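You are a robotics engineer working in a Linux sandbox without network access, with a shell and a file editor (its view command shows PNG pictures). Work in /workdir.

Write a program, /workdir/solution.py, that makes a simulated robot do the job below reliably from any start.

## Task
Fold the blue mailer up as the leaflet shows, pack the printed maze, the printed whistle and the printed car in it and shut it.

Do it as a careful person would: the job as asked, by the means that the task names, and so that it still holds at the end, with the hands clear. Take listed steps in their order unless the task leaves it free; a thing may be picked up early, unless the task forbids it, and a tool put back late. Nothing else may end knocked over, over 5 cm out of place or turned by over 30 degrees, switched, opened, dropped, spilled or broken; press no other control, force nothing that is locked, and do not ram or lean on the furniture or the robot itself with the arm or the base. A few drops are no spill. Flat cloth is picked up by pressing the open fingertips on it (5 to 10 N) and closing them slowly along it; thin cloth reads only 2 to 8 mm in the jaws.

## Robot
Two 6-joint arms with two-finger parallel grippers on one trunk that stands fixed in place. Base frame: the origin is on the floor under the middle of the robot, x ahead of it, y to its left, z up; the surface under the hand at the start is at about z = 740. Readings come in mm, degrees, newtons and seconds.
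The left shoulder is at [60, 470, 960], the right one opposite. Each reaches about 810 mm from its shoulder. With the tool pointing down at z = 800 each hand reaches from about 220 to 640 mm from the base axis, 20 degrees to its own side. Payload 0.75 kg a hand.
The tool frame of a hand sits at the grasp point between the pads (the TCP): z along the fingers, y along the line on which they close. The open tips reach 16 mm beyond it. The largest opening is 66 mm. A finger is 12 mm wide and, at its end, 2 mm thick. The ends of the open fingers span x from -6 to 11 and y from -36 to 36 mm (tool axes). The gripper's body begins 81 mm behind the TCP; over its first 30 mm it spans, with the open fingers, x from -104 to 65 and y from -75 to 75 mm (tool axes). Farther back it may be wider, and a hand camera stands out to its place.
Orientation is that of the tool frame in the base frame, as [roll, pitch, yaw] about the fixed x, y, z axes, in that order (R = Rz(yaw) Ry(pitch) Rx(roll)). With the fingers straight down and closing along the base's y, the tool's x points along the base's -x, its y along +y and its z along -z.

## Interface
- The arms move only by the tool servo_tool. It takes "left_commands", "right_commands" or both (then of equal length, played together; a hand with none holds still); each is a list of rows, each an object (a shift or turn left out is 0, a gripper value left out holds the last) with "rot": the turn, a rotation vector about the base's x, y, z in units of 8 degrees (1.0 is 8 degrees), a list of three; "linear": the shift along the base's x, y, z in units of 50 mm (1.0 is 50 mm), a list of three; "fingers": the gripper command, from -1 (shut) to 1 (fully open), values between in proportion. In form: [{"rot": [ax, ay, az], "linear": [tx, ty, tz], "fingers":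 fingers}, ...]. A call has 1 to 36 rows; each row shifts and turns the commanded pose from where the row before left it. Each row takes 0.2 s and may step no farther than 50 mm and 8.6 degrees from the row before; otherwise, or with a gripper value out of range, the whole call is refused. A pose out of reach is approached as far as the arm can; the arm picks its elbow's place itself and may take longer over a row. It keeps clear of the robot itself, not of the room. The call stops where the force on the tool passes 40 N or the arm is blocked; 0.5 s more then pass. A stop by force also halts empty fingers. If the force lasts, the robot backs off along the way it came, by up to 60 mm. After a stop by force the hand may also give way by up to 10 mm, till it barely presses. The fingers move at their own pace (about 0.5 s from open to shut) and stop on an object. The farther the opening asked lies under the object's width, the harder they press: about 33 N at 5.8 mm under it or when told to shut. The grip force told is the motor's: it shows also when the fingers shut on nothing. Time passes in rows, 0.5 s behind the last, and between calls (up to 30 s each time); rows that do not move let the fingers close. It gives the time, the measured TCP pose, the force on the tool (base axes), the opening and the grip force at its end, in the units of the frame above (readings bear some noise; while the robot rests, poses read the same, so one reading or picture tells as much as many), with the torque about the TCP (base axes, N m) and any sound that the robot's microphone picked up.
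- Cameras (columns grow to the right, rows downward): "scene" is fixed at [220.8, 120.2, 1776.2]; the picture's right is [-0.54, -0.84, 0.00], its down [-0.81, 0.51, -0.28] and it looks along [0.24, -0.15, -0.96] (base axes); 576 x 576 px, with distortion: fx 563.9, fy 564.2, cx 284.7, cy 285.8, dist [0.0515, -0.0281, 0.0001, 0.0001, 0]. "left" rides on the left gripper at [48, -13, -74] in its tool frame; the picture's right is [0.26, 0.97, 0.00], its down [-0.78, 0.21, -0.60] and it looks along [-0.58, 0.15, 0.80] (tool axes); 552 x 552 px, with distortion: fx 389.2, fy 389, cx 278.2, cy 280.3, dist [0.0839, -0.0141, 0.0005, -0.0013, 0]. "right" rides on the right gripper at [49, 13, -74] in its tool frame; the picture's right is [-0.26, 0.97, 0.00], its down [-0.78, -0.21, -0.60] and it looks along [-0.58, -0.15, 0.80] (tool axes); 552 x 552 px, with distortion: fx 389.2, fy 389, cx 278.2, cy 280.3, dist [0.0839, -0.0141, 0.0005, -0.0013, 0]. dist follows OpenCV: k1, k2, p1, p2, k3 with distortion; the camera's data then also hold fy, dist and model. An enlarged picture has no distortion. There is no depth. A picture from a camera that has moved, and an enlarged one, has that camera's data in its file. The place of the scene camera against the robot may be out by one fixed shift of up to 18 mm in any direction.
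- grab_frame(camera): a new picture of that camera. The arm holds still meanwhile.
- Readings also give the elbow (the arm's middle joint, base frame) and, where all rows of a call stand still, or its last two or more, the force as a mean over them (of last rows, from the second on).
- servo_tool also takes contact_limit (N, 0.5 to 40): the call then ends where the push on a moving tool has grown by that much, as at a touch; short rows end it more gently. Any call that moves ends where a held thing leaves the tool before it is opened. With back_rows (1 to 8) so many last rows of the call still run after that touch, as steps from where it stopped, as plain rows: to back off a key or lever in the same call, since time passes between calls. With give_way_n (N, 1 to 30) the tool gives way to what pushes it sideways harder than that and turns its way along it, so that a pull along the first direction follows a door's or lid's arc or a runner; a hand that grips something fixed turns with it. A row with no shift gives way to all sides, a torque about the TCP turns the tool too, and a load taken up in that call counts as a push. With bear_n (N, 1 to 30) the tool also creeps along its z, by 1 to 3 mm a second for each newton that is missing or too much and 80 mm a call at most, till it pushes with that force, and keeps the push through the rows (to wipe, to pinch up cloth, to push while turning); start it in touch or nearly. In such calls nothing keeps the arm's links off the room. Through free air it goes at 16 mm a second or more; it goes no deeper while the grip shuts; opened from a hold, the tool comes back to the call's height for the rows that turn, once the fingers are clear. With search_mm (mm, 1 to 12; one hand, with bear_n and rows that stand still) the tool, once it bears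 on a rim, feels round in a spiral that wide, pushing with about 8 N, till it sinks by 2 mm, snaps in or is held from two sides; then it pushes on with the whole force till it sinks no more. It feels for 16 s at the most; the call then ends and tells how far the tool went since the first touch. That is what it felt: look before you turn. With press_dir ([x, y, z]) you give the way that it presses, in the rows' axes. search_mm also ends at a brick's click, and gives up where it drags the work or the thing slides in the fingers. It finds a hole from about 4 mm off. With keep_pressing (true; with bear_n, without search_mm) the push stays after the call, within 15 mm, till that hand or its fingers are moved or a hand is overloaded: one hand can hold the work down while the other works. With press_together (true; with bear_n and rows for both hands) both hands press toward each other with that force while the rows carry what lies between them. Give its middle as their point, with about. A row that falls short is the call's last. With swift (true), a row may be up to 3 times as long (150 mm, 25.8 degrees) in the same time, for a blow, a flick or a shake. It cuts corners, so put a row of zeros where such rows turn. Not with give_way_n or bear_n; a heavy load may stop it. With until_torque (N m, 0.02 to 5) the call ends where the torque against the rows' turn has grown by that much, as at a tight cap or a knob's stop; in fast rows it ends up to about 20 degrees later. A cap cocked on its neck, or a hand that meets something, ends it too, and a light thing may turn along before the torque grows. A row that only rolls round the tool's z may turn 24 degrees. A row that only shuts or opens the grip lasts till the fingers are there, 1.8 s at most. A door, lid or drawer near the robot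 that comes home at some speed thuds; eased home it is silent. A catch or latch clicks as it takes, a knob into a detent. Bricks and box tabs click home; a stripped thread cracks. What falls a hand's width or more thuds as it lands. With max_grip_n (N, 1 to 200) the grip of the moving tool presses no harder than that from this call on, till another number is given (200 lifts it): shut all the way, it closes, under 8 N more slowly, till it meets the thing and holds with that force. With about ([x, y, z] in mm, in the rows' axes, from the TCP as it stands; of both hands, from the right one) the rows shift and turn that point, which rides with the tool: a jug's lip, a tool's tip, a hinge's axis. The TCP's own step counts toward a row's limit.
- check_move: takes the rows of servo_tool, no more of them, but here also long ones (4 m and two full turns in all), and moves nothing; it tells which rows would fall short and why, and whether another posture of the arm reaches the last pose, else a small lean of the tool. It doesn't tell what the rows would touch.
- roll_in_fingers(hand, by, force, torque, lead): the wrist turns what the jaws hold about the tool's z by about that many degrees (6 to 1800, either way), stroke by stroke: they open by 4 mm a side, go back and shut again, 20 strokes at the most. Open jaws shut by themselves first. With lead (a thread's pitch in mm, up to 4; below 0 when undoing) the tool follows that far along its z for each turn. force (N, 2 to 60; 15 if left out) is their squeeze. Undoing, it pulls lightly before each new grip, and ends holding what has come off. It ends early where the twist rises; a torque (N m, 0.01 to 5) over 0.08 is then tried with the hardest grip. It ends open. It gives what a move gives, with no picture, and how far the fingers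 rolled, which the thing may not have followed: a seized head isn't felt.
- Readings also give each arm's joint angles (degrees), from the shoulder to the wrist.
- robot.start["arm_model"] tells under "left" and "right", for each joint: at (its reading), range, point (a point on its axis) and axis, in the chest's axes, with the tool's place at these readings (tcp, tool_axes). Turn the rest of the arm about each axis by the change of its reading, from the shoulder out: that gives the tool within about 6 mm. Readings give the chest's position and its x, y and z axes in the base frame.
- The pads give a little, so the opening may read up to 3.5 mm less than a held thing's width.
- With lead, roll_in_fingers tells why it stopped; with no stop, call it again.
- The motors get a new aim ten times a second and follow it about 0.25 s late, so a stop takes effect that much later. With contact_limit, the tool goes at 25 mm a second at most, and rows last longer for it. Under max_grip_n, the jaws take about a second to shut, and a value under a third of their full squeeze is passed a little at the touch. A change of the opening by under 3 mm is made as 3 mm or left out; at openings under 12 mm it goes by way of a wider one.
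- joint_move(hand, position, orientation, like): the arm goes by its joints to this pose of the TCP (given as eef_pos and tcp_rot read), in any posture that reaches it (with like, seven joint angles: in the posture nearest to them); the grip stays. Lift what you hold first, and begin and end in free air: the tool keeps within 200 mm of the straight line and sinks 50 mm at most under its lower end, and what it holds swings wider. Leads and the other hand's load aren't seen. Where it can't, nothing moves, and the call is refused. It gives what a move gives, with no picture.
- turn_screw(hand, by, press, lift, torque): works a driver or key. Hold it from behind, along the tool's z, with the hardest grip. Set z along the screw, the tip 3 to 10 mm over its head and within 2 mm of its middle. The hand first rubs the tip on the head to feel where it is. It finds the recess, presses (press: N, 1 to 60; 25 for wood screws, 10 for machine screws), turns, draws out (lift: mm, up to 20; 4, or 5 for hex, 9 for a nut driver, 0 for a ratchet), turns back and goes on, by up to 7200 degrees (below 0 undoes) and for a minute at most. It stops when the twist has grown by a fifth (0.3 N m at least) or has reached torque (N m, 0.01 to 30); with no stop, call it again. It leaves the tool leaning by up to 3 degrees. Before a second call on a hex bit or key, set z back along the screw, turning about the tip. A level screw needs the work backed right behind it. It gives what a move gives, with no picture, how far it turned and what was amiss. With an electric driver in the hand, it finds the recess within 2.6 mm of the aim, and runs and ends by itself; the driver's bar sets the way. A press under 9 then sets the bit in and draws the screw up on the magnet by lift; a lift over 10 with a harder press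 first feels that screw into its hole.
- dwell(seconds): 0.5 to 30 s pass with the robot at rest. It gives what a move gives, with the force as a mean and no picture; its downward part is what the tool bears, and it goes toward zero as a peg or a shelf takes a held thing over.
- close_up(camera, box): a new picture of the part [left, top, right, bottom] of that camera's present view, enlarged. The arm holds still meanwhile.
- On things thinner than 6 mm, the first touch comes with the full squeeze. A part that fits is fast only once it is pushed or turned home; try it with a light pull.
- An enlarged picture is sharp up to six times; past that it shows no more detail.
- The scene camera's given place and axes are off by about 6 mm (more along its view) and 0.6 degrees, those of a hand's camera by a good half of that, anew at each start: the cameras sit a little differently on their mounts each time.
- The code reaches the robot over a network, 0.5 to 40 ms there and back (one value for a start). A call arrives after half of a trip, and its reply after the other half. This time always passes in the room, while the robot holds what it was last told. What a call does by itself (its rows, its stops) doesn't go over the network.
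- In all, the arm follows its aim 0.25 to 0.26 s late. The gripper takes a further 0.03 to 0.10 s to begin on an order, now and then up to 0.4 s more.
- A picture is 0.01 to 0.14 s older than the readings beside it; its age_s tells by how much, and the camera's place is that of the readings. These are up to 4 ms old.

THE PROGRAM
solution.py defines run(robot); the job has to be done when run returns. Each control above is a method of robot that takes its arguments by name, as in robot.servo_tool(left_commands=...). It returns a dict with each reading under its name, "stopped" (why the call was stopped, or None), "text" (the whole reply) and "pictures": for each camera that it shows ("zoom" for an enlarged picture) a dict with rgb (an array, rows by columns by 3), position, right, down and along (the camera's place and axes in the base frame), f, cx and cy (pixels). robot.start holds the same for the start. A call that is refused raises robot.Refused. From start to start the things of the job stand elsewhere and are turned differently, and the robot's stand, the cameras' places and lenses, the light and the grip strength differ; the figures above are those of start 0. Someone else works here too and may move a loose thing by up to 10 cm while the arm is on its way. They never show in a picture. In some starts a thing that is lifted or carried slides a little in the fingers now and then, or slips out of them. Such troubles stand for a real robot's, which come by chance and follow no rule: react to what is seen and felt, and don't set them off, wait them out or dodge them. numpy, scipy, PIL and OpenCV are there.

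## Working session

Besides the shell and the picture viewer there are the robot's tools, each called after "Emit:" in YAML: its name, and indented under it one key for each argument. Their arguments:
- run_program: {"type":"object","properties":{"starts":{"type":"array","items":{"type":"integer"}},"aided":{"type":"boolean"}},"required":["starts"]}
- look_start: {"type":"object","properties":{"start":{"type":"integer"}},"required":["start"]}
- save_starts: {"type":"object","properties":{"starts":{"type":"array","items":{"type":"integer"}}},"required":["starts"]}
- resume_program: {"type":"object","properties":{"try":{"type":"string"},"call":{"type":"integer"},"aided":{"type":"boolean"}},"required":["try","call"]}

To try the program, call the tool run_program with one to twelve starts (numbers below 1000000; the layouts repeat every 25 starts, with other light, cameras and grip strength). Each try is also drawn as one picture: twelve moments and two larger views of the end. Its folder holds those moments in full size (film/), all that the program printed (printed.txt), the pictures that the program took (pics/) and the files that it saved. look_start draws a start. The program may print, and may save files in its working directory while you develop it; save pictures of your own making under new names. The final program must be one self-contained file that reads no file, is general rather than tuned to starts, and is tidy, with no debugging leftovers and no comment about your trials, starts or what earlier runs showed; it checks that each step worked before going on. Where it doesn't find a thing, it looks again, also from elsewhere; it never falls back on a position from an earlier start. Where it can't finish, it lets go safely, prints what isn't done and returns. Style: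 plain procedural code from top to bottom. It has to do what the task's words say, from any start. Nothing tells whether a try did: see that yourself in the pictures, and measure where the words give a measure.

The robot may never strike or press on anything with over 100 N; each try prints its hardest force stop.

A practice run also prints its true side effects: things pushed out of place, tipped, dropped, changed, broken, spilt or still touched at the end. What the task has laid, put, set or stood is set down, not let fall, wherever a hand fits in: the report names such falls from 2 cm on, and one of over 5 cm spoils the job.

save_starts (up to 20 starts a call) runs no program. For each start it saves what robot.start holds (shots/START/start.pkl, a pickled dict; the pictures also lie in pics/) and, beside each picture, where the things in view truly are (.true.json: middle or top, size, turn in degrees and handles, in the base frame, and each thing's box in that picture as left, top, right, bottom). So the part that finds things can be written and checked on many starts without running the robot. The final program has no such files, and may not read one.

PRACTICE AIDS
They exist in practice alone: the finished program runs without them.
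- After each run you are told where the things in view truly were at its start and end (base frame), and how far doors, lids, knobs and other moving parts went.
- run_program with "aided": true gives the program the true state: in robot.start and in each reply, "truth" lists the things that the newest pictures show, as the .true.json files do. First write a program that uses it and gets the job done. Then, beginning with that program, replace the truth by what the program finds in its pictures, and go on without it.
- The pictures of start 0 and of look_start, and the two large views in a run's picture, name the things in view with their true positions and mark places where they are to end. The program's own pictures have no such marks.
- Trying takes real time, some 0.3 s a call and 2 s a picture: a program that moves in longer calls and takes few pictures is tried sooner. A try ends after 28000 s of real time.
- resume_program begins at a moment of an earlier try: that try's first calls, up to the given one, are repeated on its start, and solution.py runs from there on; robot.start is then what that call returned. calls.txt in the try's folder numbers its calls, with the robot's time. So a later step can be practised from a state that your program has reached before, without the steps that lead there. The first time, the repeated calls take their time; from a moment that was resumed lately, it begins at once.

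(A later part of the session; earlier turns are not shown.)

```bash
cd /workdir; cat src/6_main.py; cat src/2_motion.py
```

```text
# ---------------------------------------------------------------- the job

FLAT_PLACE = flat_pose(298, -100, 0)  # the flat blank clears the leaflet here
WORK_PLACE = flat_pose(395, -100, 0)  # here the hands have room in front of the mailer
PACKING_PLACE = flat_pose(395, -15, 0)  # here the left hand reaches into it


def recover():
    """Bring both hands out of the work, empty, to where they rest."""
    with suppress(Setback):
        put_back()
    for hand in sorted(SIDE, key=lambda hand: hand == S.holder):
        for leave in (release, retreat, park):
            with suppress(Setback):
                leave(hand)


def release(hand):
    if S.reading[hand + '_gripper_force'] > 5 and opening(hand) > 1:
        stay(hand, 3, jaws=min(opening(hand) + 20, OPEN), max_grip_n=200)


def attempt(action, *arguments):
    try:
        action(*arguments)
    except Setback:
        recover()


def bring_to(place, distance=8, angle=2.5):
    S.place = place
    for _ in range(5):
        if not is_at(place, distance, angle):
            attempt(slide, place)


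def work(what, done, action, hand=None, ranges=None, tries=4):
    """Repeat an action until the pictures show its result. hand looks at the mailer after each go."""
    for _ in range(tries):
        if done():
            return
        if S.place is not None:
            bring_to(S.place, 14, 4)
        attempt(action)
        if hand:
            attempt(look, hand, ranges)
    if not done():
        raise GiveUp(what)


def bent(name, least):
    return lambda: S.angles[name] >= least


def begin(robot):
    S.robot, S.reading = robot, robot.start
    S.offsets, S.slack, S.drift = ({hand: np.zeros(6) for hand in SIDE} for _ in range(3))
    S.mount = {hand: inv(read_pose(hand)) @ camera_pose(robot.start['pictures'][hand]) for hand in SIDE}
    S.command, S.goal, S.push, S.trail, S.bare_view, S.toys, S.peaks = ({} for _ in range(7))
    S.unsure = set()
    S.angles = dict.fromkeys(NAMES[1:], 0.0)
    S.holder = S.hold = S.place = None
    S.clicks, S.carrying = 0, False
    for hand in SIDE:
        jump(hand, rest_pose(hand))


def clear_table():
    for name in TOY_WIDTH:
        work(f'the {name} could not be moved out of the way', lambda: name in S.toys and is_waiting(name),
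             lambda: set_aside(name), tries=5)
    park('left')


def place_blank():
    look('right')
    bring_to(FLAT_PLACE)


def start_back_wall():
    def action():
        if S.angles['right wing'] > 14:
            lift_lid()
        else:
            pry_wing()

    work('the back wall could not be raised', bent('back', 28), action, 'right',
         {'back': (0, 70), 'right wing': (-5, 45)}, tries=12)
    bring_to(WORK_PLACE)


def raise_back_wall():
    work('the back wall does not stand', bent('back', 84), fold_back, 'right',
         {'back': (30, 110), 'right back ear': (-35, 15), 'left back ear': (-35, 15)})


def raise_front_wall():
    def action():
        if S.angles['front'] > 8:
            lift_front()
        else:
            pry_front()

    work('the front wall could not be raised', bent('front', 28), action, 'right', {'front': (0, 70)}, tries=12)
    work('the front wall does not stand', bent('front', 84), fold_front, 'right',
         {'front': (20, 110), 'right front ear': (-35, 15), 'left front ear': (-35, 15)})


def fold_ears(hand):
    for end in ('back', 'front'):
        name = f'{hand} {end} ear'
        work(f'the {name} is not folded in', bent(name, 72), lambda: fold_ear(hand, end), hand,
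             {end: (65, 100), name: (-30, 120)})


def side_bend(hand):
    return sum(S.angles[hand + ' ' + part] for part in ('outer', 'top', 'inner'))


def fold_side(hand):
    outer, clicks, presses = hand + ' outer', S.clicks, itertools.count()

    def start():
        if side_bend(hand) > 12:
            lift_side(hand)
        else:
            pry_side(hand)

    def finish():
        if S.angles[outer] < 80:
            roll_side(hand)
        else:
            latch_side(hand, pinch_first=next(presses) > 0)

    if hand == 'left':
        for end in ('back', 'front'):
            work(f'the {end} wall leans out', bent(end, 84), lambda: straighten(end), hand, {end: (65, 100)})
    else:
        work('the right wing is in the way', lambda: S.angles['right wing'] < 4, lambda: flatten_wing(hand), hand,
             {'right wing': (-25, 30)})
    work(f'the {hand} side could not be raised', bent(outer, 30), start, hand,
         {outer: (0, 100), hand + ' inner': (-5, 110)}, tries=12)
    work(f'the tabs of the {hand} side did not click home', lambda: S.angles[outer] >= 80 and S.clicks >= clicks + 2,
         finish, hand, {outer: (30, 100)}, tries=7)


def pack_toys():
    bring_to(PACKING_PLACE)
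    for name in TOY_SLOT:
        work(f'the {name} is not packed', lambda: is_packed(name), lambda: pack(name), tries=6)
    look('left')


def fold_lid_flaps():
    work('the tuck flap is not folded', bent('tuck', 52), fold_tuck, 'right', {'tuck': (0, 100)})
    for hand in ('right', 'left'):
        work(f'the {hand} wing is not folded', bent(hand + ' wing', 88), lambda: fold_wing(hand), hand,
             {hand + ' wing': (-10, 120)})


def shut_lid():
    work('the lid is not shut', bent('lid', 86), close_lid, 'right', {'lid': (0, 96), 'tuck': (50, 120)}, tries=1)
    let_go()
    park('right')


STEPS = [calibrate, clear_table, place_blank, start_back_wall, raise_back_wall, raise_front_wall,
         lambda: fold_ears('right'), lambda: fold_ears('left'), lambda: fold_side('left'), lambda: fold_side('right'),
         pack_toys, fold_lid_flaps, shut_lid]


def run(robot):
    begin(robot)
    try:
        for step in STEPS:
            step()
        print('The mailer is folded, packed and shut.')
    except (GiveUp, Setback) as reason:
        recover()
        print('Not done:', reason)
# ---------------------------------------------------------------- arms

UPPER_ARM, ELBOW_BEND, FOREARM, WRIST_TO_TIP, TCP_TO_TIP = 305.94, 11.31, 300.0, 216.0, 16.0
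JOINT_LOW = np.array([-175, -104, 2, -175, 12, -175])  # the wrist stays bent one way, clear of its singularity
JOINT_HIGH = np.array([175, 70, 178, 175, 126, 175])
JOINT_PLAY = np.array([0.2, 0.62, 0.38, 0.2, 0.3, 0.27])  # degrees by which friction holds an unloaded joint back
JOINT_SAG = np.array([0, 0.18, 0.08, 0.55, 0, 0])  # degrees for each N m of the arm's weight
JOINT_STIFFNESS = np.array([1.9, 4.2, 4.0, 0.6, 1.3, 0.3])  # N m for each degree


def shoulder(hand):
    return np.array([60, 470.0 * SIDE[hand], 960])


def chain(hand, q):
    """Pose of the fingertips, and the points and axes of the six joints."""
    s, base = SIDE[hand], shoulder(hand)
    waist = turn(-s * q[0] * Z)
    elbow = base + UPPER_ARM * (waist @ turn((q[1] + ELBOW_BEND) * V))[:, 2]
    forearm = waist @ turn((q[1] + q[2]) * V)
    wrist = elbow + FOREARM * forearm[:, 2]
    rolled = forearm @ turn(-s * q[3] * Z)
    tool = rolled @ turn(q[4] * V) @ turn(-s * q[5] * Z)
    return (pose(tool, wrist + WRIST_TO_TIP * tool[:, 2]), np.array([base, base, elbow, wrist, wrist, wrist]),
            np.array([-s * Z, waist[:, 1], waist[:, 1], -s * forearm[:, 2], rolled[:, 1], -s * tool[:, 2]]))


def forward(hand, q):
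    return chain(hand, q)[0]


def inverse(hand, tips):
    """Joint angles for a pose of the fingertips, or for the nearest that the arm stretches to."""
    s = SIDE[hand]
    wrist = tips[:3, 3] - WRIST_TO_TIP * tips[:3, 2] - shoulder(hand)
    reach = np.clip(norm(wrist), 20, UPPER_ARM + FOREARM - 0.5)
    at_shoulder = np.degrees(np.arccos((UPPER_ARM ** 2 + reach ** 2 - FOREARM ** 2) / (2 * UPPER_ARM * reach)))
    at_wrist = np.degrees(np.arccos((FOREARM ** 2 + reach ** 2 - UPPER_ARM ** 2) / (2 * FOREARM * reach)))
    slope = bearing([wrist[2], norm(wrist[:2])])
    rest = (turn(bearing(wrist) * Z) @ turn((slope + at_wrist) * V)).T @ tips[:3, :3]
    return np.array([-s * bearing(wrist), slope - at_shoulder - ELBOW_BEND, at_wrist + at_shoulder + ELBOW_BEND,
                     -s * bearing(rest[:2, 2]), bearing([rest[2, 2], norm(rest[:2, 2])]),
                     -s * bearing([-rest[2, 0], rest[2, 1]])])


def reachable(hand, tips, margin=0):
    q = inverse(hand, tips)
    stretch = norm(tips[:3, 3] - WRIST_TO_TIP * tips[:3, 2] - shoulder(hand))
    return (stretch < UPPER_ARM + FOREARM - 0.5 - margin
            and (q > JOINT_LOW + margin).all() and (q < JOINT_HIGH - margin).all())


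def give(hand, q, push):
    """How far each joint yields to the arm's weight and to pushing with the fingertips."""
    tips, points, spin = chain(hand, q)
    weight = np.cross(spin, apply(tips, -106 * Z) - points)[:, 2]
    weight[1] += np.cross(spin[1], points[2] + points[3] / 2 - 1.5 * points[1])[2]
    weight[2] += np.cross(spin[2], (points[3] - points[2]) / 2)[2]
    return (JOINT_SAG * 8.83 * weight + np.cross(spin, tips[:3, 3] - points) @ push / JOINT_STIFFNESS) / 1000


def read_pose(hand):
    rotation = Rotation.from_euler('xyz', S.reading[hand + '_tcp_rot'], degrees=True).as_matrix()
    return back(pose(rotation, S.reading[hand + '_eef_pos']), -TCP_TO_TIP)


def true_pose(hand):
    return forward(hand, inverse(hand, read_pose(hand)) + S.offsets[hand])


def opening(hand):
    return S.reading[hand + '_width']


def call(control, **arguments):
    try:
        reply = getattr(S.robot, control)(**arguments)
    except S.robot.Refused as refusal:
        raise Setback(str(refusal))
    if 'left_eef_pos' in reply:
        S.reading = {key: value for key, value in reply.items() if key != 'pictures'}
    S.clicks += str(reply.get('heard', '')).count('click')
    return reply


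def dwell(seconds):
    call('dwell', seconds=seconds)


def jump(hand, tips):
    """Go by the robot's own planner; this also makes the commanded pose known."""
    q = inverse(hand, tips) - S.offsets[hand]
    tcp = back(forward(hand, q), TCP_TO_TIP)
    call('joint_move', hand=hand, position=tcp[:3, 3].tolist(), like=np.insert(q, 2, 0).tolist(),
         orientation=Rotation.from_matrix(tcp[:3, :3]).as_euler('xyz', degrees=True).tolist())
    S.command[hand], S.goal[hand], S.drift[hand], S.trail[hand] = tcp, true_pose(hand), np.zeros(6), []
    S.unsure.discard(hand)


def straight_way(start, stops, step):
    way = []
    for stop in stops:
        distance, angle = gap(start, stop)
        count = max(1, int(np.ceil(max(distance / step, angle / 6) - 1e-3)))
        way += [blend(start, stop, (i + 1) / count) for i in range(count)]
        start = stop
    return way


def joint_way(hand, start, stops):
    way, q = [], inverse(hand, start)
    for stop in stops:
        change = inverse(hand, stop) - q
        poses = [forward(hand, q + share * change) for share in np.linspace(0, 1, 9)]
        distance, angle = 8 * np.max([gap(a, b) for a, b in zip(poses, poses[1:])], 0)
        count = int(max(distance / 35, angle / 7, abs(change).max() / 10)) + 1
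        way += [forward(hand, q + (i + 1) / count * change) for i in range(count)]
        q = q + change
    return way


def servo_rows(hand, way, widths, push):
    """Rows that make the soft arm follow the way; each aims ahead by what the joints will yield."""
    rows, q = [], inverse(hand, S.goal[hand])
    for tips, width in zip(way, widths):
        q, before = inverse(hand, tips), q
        S.drift[hand] = np.clip(S.drift[hand] + (q - before) / 0.08, -1, 1)
        S.push[hand] = push(tips) if callable(push) else push
        friction = (JOINT_PLAY + 0.45 * abs(give(hand, q, 0 * Z))) * S.drift[hand]
        aim = q - S.offsets[hand] + friction + give(hand, q, S.push[hand])
        last, command = S.command[hand], back(forward(hand, aim), TCP_TO_TIP)
        distance, angle = gap(last, command)
        command = blend(last, command, 1 / max(1, distance / 49, angle / 8.4))
        rows.append({'linear': ((command[:3, 3] - last[:3, 3]) / 50).tolist(),
                     'rot': (turn_vector(command[:3, :3] @ last[:3, :3].T) / 8).tolist()})
        if width is not None:
            rows[-1]['fingers'] = float(2 * width / OPEN - 1)
        S.command[hand], S.goal[hand] = command, tips
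        S.trail[hand].append(tips)
    return rows


def play(ways, jaws=None, pushes=None, **options):
    """Run one pose a row with one hand or both. jaws: the opening, one for all rows or one for each."""
    for hand, way in ways.items():
        if not all(reachable(hand, tips) for tips in way):
            raise Setback('out of reach')
    count, pushes = max(len(way) for way in ways.values()), dict(pushes or {})
    ways = {hand: way + way[-1:] * (count - len(way)) for hand, way in ways.items()}
    widths = jaws if isinstance(jaws, list) else [jaws] * count
    working, first = list(ways), 0
    while first < count:
        part = slice(first, first + 36)
        rows = {hand + '_commands': servo_rows(hand, way[part], widths[part] if hand in working else [None] * 36,
                                               pushes.get(hand, 0 * Z)) for hand, way in ways.items()}
        stopped = call('servo_tool', **rows, **options)['stopped']
        if not stopped:
            first += 36
            continue
        for hand in SIDE:  # a stop drops the commands of both hands
            q = inverse(hand, read_pose(hand))
            S.command[hand] = back(forward(hand, q + 0.75 * give(hand, q, 0 * Z)), TCP_TO_TIP)
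            S.unsure.add(hand)
        row = re.search(r'row (\d+).*left the tool', stopped)
        if not row:
            S.goal = {hand: true_pose(hand) for hand in SIDE}
            raise Setback(stopped)
        first = min(first + int(row.group(1)), count - 1)  # card slipping between the fingers is no reason to halt
        for hand in set(SIDE) - set(ways):
            ways[hand], pushes[hand] = [S.goal[hand]] * count, S.push.get(hand, 0 * Z)


def go(hand, stops, step=15, jaws=None, push=0 * Z, **options):
    """Move through the stops on straight lines, step mm a row."""
    play({hand: straight_way(S.goal[hand], stops, step)}, jaws, {hand: push}, **options)


def stay(hand, rows=2, **options):
    go(hand, [S.goal[hand]] * rows, **options)


def held_back(hand, direction):
    """How far the hand has stayed behind its goal along a direction, as when it touches something."""
    return (S.goal[hand][:3, 3] - true_pose(hand)[:3, 3]) @ direction


# ---------------------------------------------------------------- free ways

def loft(sections, step):
    """Surface points of a body given by sections (distance behind the fingertips, x from, x to, y from, y to)."""
    points = []
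    for a, b in zip(sections, sections[1:]):
        layers = np.linspace(a, b, int((b[0] - a[0]) / step) + 2)
        for number, (depth, x0, x1, y0, y1) in enumerate(layers):
            points += [(x, y, -depth) for x in np.linspace(x0, x1, int((x1 - x0) / step) + 2)
                       for y in np.linspace(y0, y1, int((y1 - y0) / step) + 2)
                       if number in (0, len(layers) - 1) or x in (x0, x1) or y in (y0, y1)]
    return np.array(points)


def block(near, far, *section):
    return loft([(near, *section), (far, *section)], 10)


FINGER = loft([(0, -5, 6, 0, 2), (50, -24, 15, 5, 24), (72, -32, 25, 7, 26.5), (90, -25, 20, 5, 27)], 6)
HAND_BODY = np.r_[block(90, 118, -22, 18, -77, 77), block(118, 216, -30, 28, -32, 32),
                  block(110, 157, -120, -65, -25, 25), block(118, 150, -65, -22, -20, 20)]
HAND_CAMERA = np.r_[block(84, 110, 37, 61, -12, 12), block(98, 108, 18, 37, -4, 4)]
TUBE = np.array([(30 * cos(a), 30 * sin(a), length) for a in range(0, 360, 36) for length in range(-25, 300, 20)])
CLUTTER_TOP = TABLE + 22
TRUNK_FRONT, TRUNK_MIDDLE, TRUNK_HALF = 175, 860, 30
LEAFLET_X = 615


def arm_cloud(hand, tips, width):
    """Points all over a hand and its forearm; without the fingers if width is None."""
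    finger = FINGER[:0] if width is None else FINGER + width / 2 * V
    points = chain(hand, inverse(hand, tips))[1]
    return np.r_[apply(tips, np.r_[finger, finger * [1, -1, 1], HAND_BODY, HAND_CAMERA - 13 * SIDE[hand] * V]),
                 apply(pose(axes(points[2] - points[3], V + Z), points[3]), TUBE)]


def obstacles(hand):
    other = OTHER[hand]
    return cKDTree(np.r_[card_cloud(), arm_cloud(other, S.goal[other], opening(other))])


def clearance(hand, tips, width, tree, far=0):
    """Room between the arm and the mailer, the other arm, the trunk, the leaflet and the things on the table.

    far: the x of a toy that the hand is after; the table is known to be free that far out.
    """
    if not reachable(hand, tips):
        return -100
    points = arm_cloud(hand, tips, width)
    x, z = points[:, 0], points[:, 2]
    trunk = np.hypot(np.maximum(x - TRUNK_FRONT, 0), np.maximum(abs(z - TRUNK_MIDDLE) - TRUNK_HALF, 0))
    leaflet = max(LEAFLET_X, far + 40) - x + (z - TABLE) / 5
    return min(tree.query(points, distance_upper_bound=40)[0].min(), trunk.min(), leaflet.min(), z.min() - CLUTTER_TOP, 40)


DETOURS = [(0, 0, 0), (0, 60, 40), (-50, 60, 60), (0, 130, 70), (-50, 140, 100), (0, 200, 100), (-100, 260, 60)]


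def fly(hand, target, jaws=None, far=0):
    """Go through free air, by a detour to the hand's own side if need be."""
    tree, start = obstacles(hand), S.goal[hand]
    width = max(opening(hand), jaws or 0)
    wanted = min(24, *(clearance(hand, tips, width, tree, far) - 2 for tips in (start, target)))
    detours = [shift(np.multiply(detour, [1, SIDE[hand], 1])) for detour in DETOURS]
    best, best_way = min(5, max(wanted - 4, -10)), None
    for i, j in sorted(np.ndindex(len(detours), len(detours)), key=sum):
        stops = [detours[i] @ start] * (i > 0) + [detours[j] @ target] * (j > 0) + [target]
        if not all(reachable(hand, stop) for stop in stops):
            continue
        way, room = joint_way(hand, start, stops), 40
        for tips in way:
            room = min(room, clearance(hand, tips, width, tree, far))
            if room <= best:
                break
        if room > best:
            best, best_way = room, way
            if room >= wanted:
                break
    if best_way is None:
        raise Setback('no free way')
    play({hand: best_way}, jaws)
    if gap(true_pose(hand), target)[0] > 8:  # the robot has shifted the command to keep clear of itself
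        jump(hand, target)
    S.trail[hand] = [target]


def tilt(hand, out, near, yaw):
    """Orientation of a hand that leans to its own side by out and toward the robot by near.

    At yaw 0 its camera faces the robot, at 90 its own side, at 180 the far side of the table.
    """
    s = SIDE[hand]
    return turn([-s * out, -near, 0]) @ axes(-Z, np.array([cos(yaw), -s * sin(yaw), 0]))


def at(hand, place, leaning):
    """Pose from a hand's own box coordinates (u, w, z) and its (out, near, yaw)."""
    return S.box @ pose(tilt(hand, *leaning), np.multiply(place, [1, SIDE[hand], 1]))


def finger_at(tips, side, width=OPEN):
    """The pose that puts the finger on the given side of the hand where the middle of the tips was."""
    return tips @ shift(-np.sign(tips[:3, 1] @ side) * width / 2 * V)


def rest_pose(hand):
    return pose(tilt(hand, 0, 0, 180), [360, 340 * SIDE[hand], 930])


def fly_out(hand, target, jaws=None):
    """Fly to a pose well clear of everything; there the commanded pose is made known again if a stop has lost it."""
    fly(hand, target, jaws)
    if hand in S.unsure:
        jump(hand, target)


def park(hand):
    if gap(S.goal[hand], rest_pose(hand))[0] > 40 or hand in S.unsure:
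        fly_out(hand, rest_pose(hand))


def way_out(hand, tips):
    """From here on, the hand is to leave the work straight to this pose rather than the way it came."""
    S.trail[hand] = [tips, S.goal[hand]]


def retreat(hand):
    """Leave the work back along the way that led into it."""
    trail, S.trail[hand] = S.trail[hand], []
    if len(trail) > 1:
        nearest = int(np.argmin([sum(gap(S.goal[hand], tips)) for tips in trail]))
        go(hand, trail[nearest::-1], 20)
    S.trail[hand] = []
    if S.holder == hand:
        S.holder = None
```

```bash
cd /workdir; cat src/1_model.py src/harness.py b.sh
```

```text
"""Fold the blue mailer as the leaflet shows, pack the three printed toys in it and shut it.

Units are mm, degrees and newtons. Poses are 4x4 matrices; a hand's pose is that of the point
midway between its fingertips. The box frame lies on the table under the middle of the mailer's
floor, with u toward the lid and v to the left. A hand's own coordinates (u, w, z) mirror v so
that w points to that hand's side.
"""
import itertools
import re
from contextlib import suppress
from types import SimpleNamespace

import cv2
import numpy as np
from numpy.linalg import inv, norm
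from scipy.ndimage import map_coordinates
from scipy.optimize import least_squares
from scipy.spatial import cKDTree
from scipy.spatial.transform import Rotation

S = SimpleNamespace()  # all that is known about the robot and the job; run() fills it
U, V, Z = np.eye(3)
SIDE = {'left': 1, 'right': -1}
OTHER = {'left': 'right', 'right': 'left'}
TABLE = 740.0
CARD = 3.0
OPEN = 66.0


class Setback(Exception):
    """A move could not be made; the step may be tried again."""


class GiveUp(Exception):
    """The job cannot go on."""


# ---------------------------------------------------------------- geometry

def sin(angle):
    return np.sin(np.radians(angle))


def cos(angle):
    return np.cos(np.radians(angle))


def bearing(vector):
    return np.degrees(np.arctan2(vector[1], vector[0]))


def unit(vector):
    return np.asarray(vector, float) / (norm(vector, axis=-1, keepdims=True) + 1e-12)


def turn(vector):
    """Rotation matrix of a rotation vector in degrees."""
    return cv2.Rodrigues(np.radians(np.asarray(vector, float)))[0]


def turn_vector(matrix):
    return Rotation.from_matrix(matrix).as_rotvec(degrees=True)


def axes(z, x):
    """Orientation with the given z axis and its x axis as near to x as can be."""
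    z = unit(z)
    x = unit(x - z * np.dot(x, z))
    return np.stack([x, np.cross(z, x), z], 1)


def pose(rotation, position):
    matrix = np.eye(4)
    matrix[:3, :3], matrix[:3, 3] = rotation, position
    return matrix


def shift(vector):
    return pose(np.eye(3), vector)


def flat_pose(x, y, yaw, z=TABLE):
    return pose(turn(yaw * Z), [x, y, z])


def small_pose(values):
    return pose(turn(values[3:6]), values[:3])


def apply(frame, points):
    return np.asarray(points, float) @ frame[:3, :3].T + frame[:3, 3]


def up(frame, height):
    return shift(height * Z) @ frame


def back(frame, distance):
    return frame @ shift(-distance * Z)


def gap(a, b):
    """Distance and angle between two poses."""
    cosine = (np.sum(a[:3, :3] * b[:3, :3]) - 1) / 2
    return norm(a[:3, 3] - b[:3, 3]), np.degrees(np.arccos(np.clip(cosine, -1, 1)))


def blend(a, b, share):
    rotation = turn(share * turn_vector(b[:3, :3] @ a[:3, :3].T)) @ a[:3, :3]
    return pose(rotation, a[:3, 3] + share * (b[:3, 3] - a[:3, 3]))


def sweep(start, end, step):
    """Values after start up to end, no more than step apart."""
    return np.linspace(start, end, int(abs(end - start) / step) + 2)[1:]


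# ---------------------------------------------------------------- the mailer as hinged panels

WALL_U, WALL_W, HEIGHT = 59.0, 93.2, 65.0  # hinges of the walls, and their height
EAR_W, WING_W, LID_U, TUCK_U = 89.8, 82.2, 124.0, 238.6
EAR = [(62.2, 89.8), (62.2, 141.5), (66, 145.5), (106.5, 145.5), (120.5, 120.5), (122.8, 89.8)]
WING = [(126.7, 82.2), (128.5, 90), (139, 109), (149, 120), (166, 132), (176, 138.7), (213.5, 138.7), (233, 82.2)]
SLOT = [(19.4, 84.6), (44.3, 84.6), (44.3, 89.5), (19.4, 89.5)]


def ring(corners, flip_u=1, flip_v=1):
    """Mirrored polygon, counter-clockwise."""
    corners = np.array(corners, float) * [flip_u, flip_v]
    return corners if cv2.contourArea(corners.astype(np.float32), True) > 0 else corners[::-1]


def both_halves(half):
    return ring(half + [(u, -v) for u, v in half[::-1]])


def list_panels():
    """name: (parent, point on the hinge, hinge axis, outline in the flat blank)"""
    panels = {
        'floor': (None, None, None, both_halves([(-59, 93.2), (59, 93.2)])),
        'front': ('floor', -WALL_U * U, V,
                  both_halves([(-59, 89.8), (-124, 89.8), (-124, 11), (-116.2, 7.8), (-113, 1)])),
        'back': ('floor', WALL_U * U, -V, both_halves([(59, 89.8), (124, 89.8)])),
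        'lid': ('back', LID_U * U, -V, both_halves([(124, 82.2), (238.6, 82.2)])),
        'tuck': ('lid', TUCK_U * U, -V, both_halves([(238.6, 78), (277, 78), (288, 75), (296, 67), (299, 56)])),
    }
    for side, s in SIDE.items():
        for name, parent, hinge, outline, flip_u in (
                ('outer', 'floor', WALL_W, [(-60.6, 93.2), (60.6, 93.2), (60.6, 158.4), (-60.6, 158.4)], 1),
                ('top', side + ' outer', 158.4, [(-56.6, 158.4), (56.6, 158.4), (56.6, 164.9), (-56.6, 164.9)], 1),
                ('inner', side + ' top', 164.9, [(-56.5, 164.9), (56.5, 164.9), (53.5, 229.3), (-53.5, 229.3)], 1),
                ('front ear', 'front', EAR_W, EAR, -1), ('back ear', 'back', EAR_W, EAR, 1),
                ('wing', 'lid', WING_W, WING, 1)):
            panels[side + ' ' + name] = (parent, s * hinge * V, s * U, ring(outline, flip_u, s))
    return panels


PANELS = list_panels()
NAMES = list(PANELS)
SLOTS = [ring(SLOT, a, b)[::-1] for a in (1, -1) for b in (1, -1)]
MAP_ORIGIN = np.array([130, 240])


def draw_blank():
    """Number of the panel at each half millimetre of the flat blank; -1 beside it."""
    picture = np.full((960, 870), -1, np.int16)
    for number, outline in [(k, PANELS[name][3]) for k, name in enumerate(NAMES)] + [(-1, slot) for slot in SLOTS]:
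        cv2.fillPoly(picture, [np.round((outline + MAP_ORIGIN) * 2).astype(np.int32)], number)
    return picture


BLANK = draw_blank()


def panel_at(points):
    cells = np.clip((points[..., :2] + MAP_ORIGIN) * 2 + 0.5, 0, [869, 959]).astype(int)
    return BLANK[cells[..., 1], cells[..., 0]]


def sample_outlines():
    """Points along all panel edges: their panel, place, outward normal and whether the edge is a cut."""
    rows = []
    for number, name in enumerate(NAMES):
        for outline in [PANELS[name][3]] + (SLOTS if name == 'floor' else []):
            for a, b in zip(outline, np.roll(outline, -1, 0)):
                count, along = int(norm(b - a) / 5), unit(b - a)
                rows += [[number, *(a + (i + 0.5) / count * (b - a)), 0, along[1], -along[0], 0] for i in range(count)]
    rows = np.array(rows)
    points, normals = rows[:, 1:4], rows[:, 4:]
    return rows[:, 0].astype(int), points, normals, panel_at(points + normals) < 0


EDGE_PANEL, EDGE_POINT, EDGE_NORMAL, EDGE_CUT = sample_outlines()


def panel_frames(box, angles):
    """For each panel, the pose that takes it from the flat blank to where it is."""
    frames = {'floor': up(box, CARD / 2)}
    for name in NAMES[1:]:
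        parent, point, axis, _ = PANELS[name]
        rotation = turn(axis * angles[name])
        frames[name] = frames[parent] @ pose(rotation, point - rotation @ point)
    return np.array(list(frames.values()))


def panel_frame(name, changes=None):
    """A panel's pose in the box frame, with some fold angles changed."""
    return panel_frames(np.eye(4), {**S.angles, **(changes or {})})[NAMES.index(name)]


def carried_by(name):
    """The panel and all that hang on it."""
    return [name] + [n for child in NAMES if PANELS[child][0] == name for n in carried_by(child)]


def card_cloud():
    """Points all over the mailer as it stands."""
    grid = np.mgrid[-124:300:4, -230:231:4, 0:1].reshape(3, -1).T
    grid = grid[panel_at(grid) >= 0]
    points, owner = np.r_[grid, EDGE_POINT], np.r_[panel_at(grid), EDGE_PANEL]
    return place_points(panel_frames(S.box, S.angles), owner, points)


def place_points(frames, owner, points, directions=False):
    turned = np.einsum('nij,nj->ni', frames[owner, :3, :3], points)
    return turned if directions else turned + frames[owner, :3, 3]




# ======== dev harness
import sys,pickle,copy,time,traceback;sys.path.insert(0,'/workdir')
import dev as _d
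np.set_printoptions(precision=1,suppress=True,linewidth=220)
H=SimpleNamespace(n=0,out=None,log=[],snaps={},views=[],shown={},t0=time.time(),near={})
_d.S.update(truth={},n=0)
def say(*a):
    if H.out is None: H.out=open('out.txt','w')
    print(*a,file=H.out,flush=True)
def _short(n):
    p=n.split()
    if p[0] not in SIDE: return n
    return {'front ear':'earF','back ear':'earB'}.get(' '.join(p[1:]),p[1])+p[0][0].upper()
def _truth():
    if 'blue mailer' not in _d.S['truth']: return None,{}
    A=_d.ang();return _d.box(),{n:A.get(_short(n),0) for n in NAMES[1:]}
_call=call
def call(control,**k):
    o=_call(control,**k);H.n+=1;_d.S['n']=H.n;_d.note(o);B,A=_truth()
    if o.get('heard'): say('   ',H.n,'heard',o['heard'])
    if o.get('stopped'): say('   ',H.n,'STOP',o['stopped'],[f.name for f in traceback.extract_stack() if f.name not in('call','play','go')][-2:])
    hs=[h for h in SIDE if h+'_commands' in k]
    H.log.append(dict(n=H.n,name=control,by=[f.name for f in traceback.extract_stack()[:-1] if f.name not in('call','play','go','stay','<lambda>','wrapped','dwell')][-1],hands=hs,rows=len(k[hs[0]+'_commands']) if hs else 0,B=B,A=A,
        read={a:b for a,b in S.reading.items() if a not in('pictures','truth','arm_model')},goal=dict(S.goal),cmd=dict(S.command),drift=dict(S.drift),off=dict(S.offsets),true={h:true_pose(h) for h in SIDE},box=getattr(S,'box',None),
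        toys={a[8:]:(t['centre'],t.get('yaw'),t.get('tilt')) for a,t in _d.S['truth'].items() if a.startswith('printed')},age={a[12:]:H.n-t['n'] for a,t in _d.S['truth'].items()}))
    return o
_play=play
def play(ways,jaws=None,pushes=None,**k):
    by=[f.name for f in traceback.extract_stack() if f.name not in('play','go','stay')][-1]
    if by!='fly' and hasattr(S,'box'):
        from coll import clear
        F={_short(n):T for n,T in zip(NAMES,panel_frames(S.box,_truth()[1] or S.angles))};bad={}
        for h,w in ways.items():
            for m in range(len(w)-1,-1,-3):
                g=OTHER[h];T=ways[g][min(m,len(ways[g])-1)] if g in ways else S.goal[g]
                if not reachable(h,w[m]): say('    UNREACHABLE',by,h,w[m][:3,3],inverse(h,w[m]));break
                for a,b in clear(h,inverse(h,w[m]),opening(h),inverse(g,T),opening(g),F).items():
                    if b<(8 if 'other' in a or 'trunk' in a else 4): bad[h[0]+'.'+a]=min(b,bad.get(h[0]+'.'+a,99))
        if bad: say('    close',H.n+1,by,' '.join('%s=%.0f'%kv for kv in bad.items()))
    return _play(ways,jaws,pushes,**k)
_track=track
def track(views,ranges):
    before=(S.box,dict(S.angles));t=time.time();ok=_track(views,ranges);B,A=_truth();q=fit_quality(views,S.box,S.angles);txt=''
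    H.views.append(dict(n=H.n,ns=[v.n for v in views],before=before,ranges=ranges,cams=[v.camera for v in views],B=B,A=A,after=(S.box,dict(S.angles))))
    for n in NAMES[1:]:
        a=S.angles[n];b=A.get(n,a)
        if abs(b-H.shown.get(n,0))>1.5 or abs(a-b)>3.5: txt+=' %s=%.0f'%(_short(n),a)+('(%.0f)'%b if abs(a-b)>1.5 else '');H.shown[n]=b
    e=' e%.0f,%.0f,%.1f'%(*(inv(B)@S.box)[:2,3],bearing((inv(B)@S.box)[:2,0])) if B is not None else ''
    say('  ',H.n,'see' if ok else 'LOST','%.2f'%q[0],'%.0f,%.0f,%.1f'%(*S.box[:2,3],bearing(S.box[:2,0]))+e+txt);return ok
_hv=hand_view
def hand_view(h):
    v=_hv(h);v.n=H.n;return v
def _wrap(name,after=None):
    f=globals()[name]
    def wrapped(*a,**k):
        n=H.n
        if after is None: H.snaps['c%d'%n]=_snap();say(n,name,*[x for x in a if isinstance(x,(str,int))])
        try: r=f(*a,**k)
        except Setback as e: say('    SETBACK',H.n,name,e);raise
        if after: after(r,*a)
        return r
    globals()[name]=wrapped
for _n in 'drag pull pry_wing lift_lid fold_back pry_front lift_front fold_front fold_ear straighten flatten_wing pry_side lift_side roll_side latch_side fold_tuck fold_wing close_lid set_aside pack recover'.split(): _wrap(_n)
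_wrap('look',lambda *a:0)
_wrap('solve_calibration',lambda r,s:say('  cal misfit %.2f'%r,[len(v) for v in s.values()],*[S.offsets[h] for h in SIDE]))
def _toy(r,name):
    t=_d.S['truth'].get('printed '+name);say('  ',H.n,name,r.place.round(),'%.0f'%r.heading,np.round(r.size),*([t['centre'],t['yaw'],t.get('tilt')] if t else []))
_wrap('find_toy',_toy)
def _snap():
    return (H.n,dict(copy.deepcopy({k:({a:b for a,b in v.items() if a not in('pictures','truth')} if k=='reading' else v) for k,v in vars(S).items() if k not in('robot','bare_view')}),bare_view=S.bare_view),copy.deepcopy(_d.S['truth']))
def run(robot):
    first,last=RANGE
    if RESUME:
        import glob
        f=lambda r:np.r_[r['left_eef_pos'],r['right_eef_pos'],r['left_joint angles'],r['right_joint angles'],r['clock']]
        C=[(norm(f(v[1]['reading'])-f(robot.start)),d,str(k),v) for p in RESUME.split() for d in glob.glob('/workdir/runs/%s*/snaps.pkl'%p) for k,v in pickle.load(open(d,'rb')).items()]
        m,d,k,(n,st,tr)=min(C,key=lambda c:c[:3]);say('resumed',d.split('/')[-2],k,'mismatch %.1f'%m)
        vars(S).update(dict(push={},unsure=set(),carrying=False));vars(S).update(st);S.robot=robot;H.n=n;_d.S.update(truth=tr,n=n);H.shown=dict(S.angles)
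    else: _d.note(robot.start);begin(robot)
    try:
        for i in range(first,last+1):
            H.snaps[i]=_snap()
            say('== step',i,'call',H.n,'t %.0f real %.0f'%(S.reading['clock'],time.time()-H.t0))
            if i<min(last,len(STEPS)): STEPS[i]()
        print('ok')
    except (GiveUp,Setback) as e: say('GIVEUP',e);print('Not done:',e)
    except Exception: say(traceback.format_exc()[-900:]);print('crash')
    finally:
        pickle.dump(H.snaps,open('snaps.pkl','wb'));pickle.dump(H.log,open('log.pkl','wb'));pickle.dump(H.views,open('views.pkl','wb'))
#!/bin/bash
# b.sh FIRST LAST ["RUNPREFIXES"] [extra.py]: dev build (resume state is matched automatically);  b.sh final: final build
cd /workdir; cat src/[1-6]_*.py > solution.py
[ "$1" = final ] && exit
cat src/harness.py $4 >> solution.py
echo "RANGE=($1,$2);RESUME='$3'" >> solution.py; python3 -m pyflakes solution.py 2>/dev/null | head
python3 -c "import solution"
```

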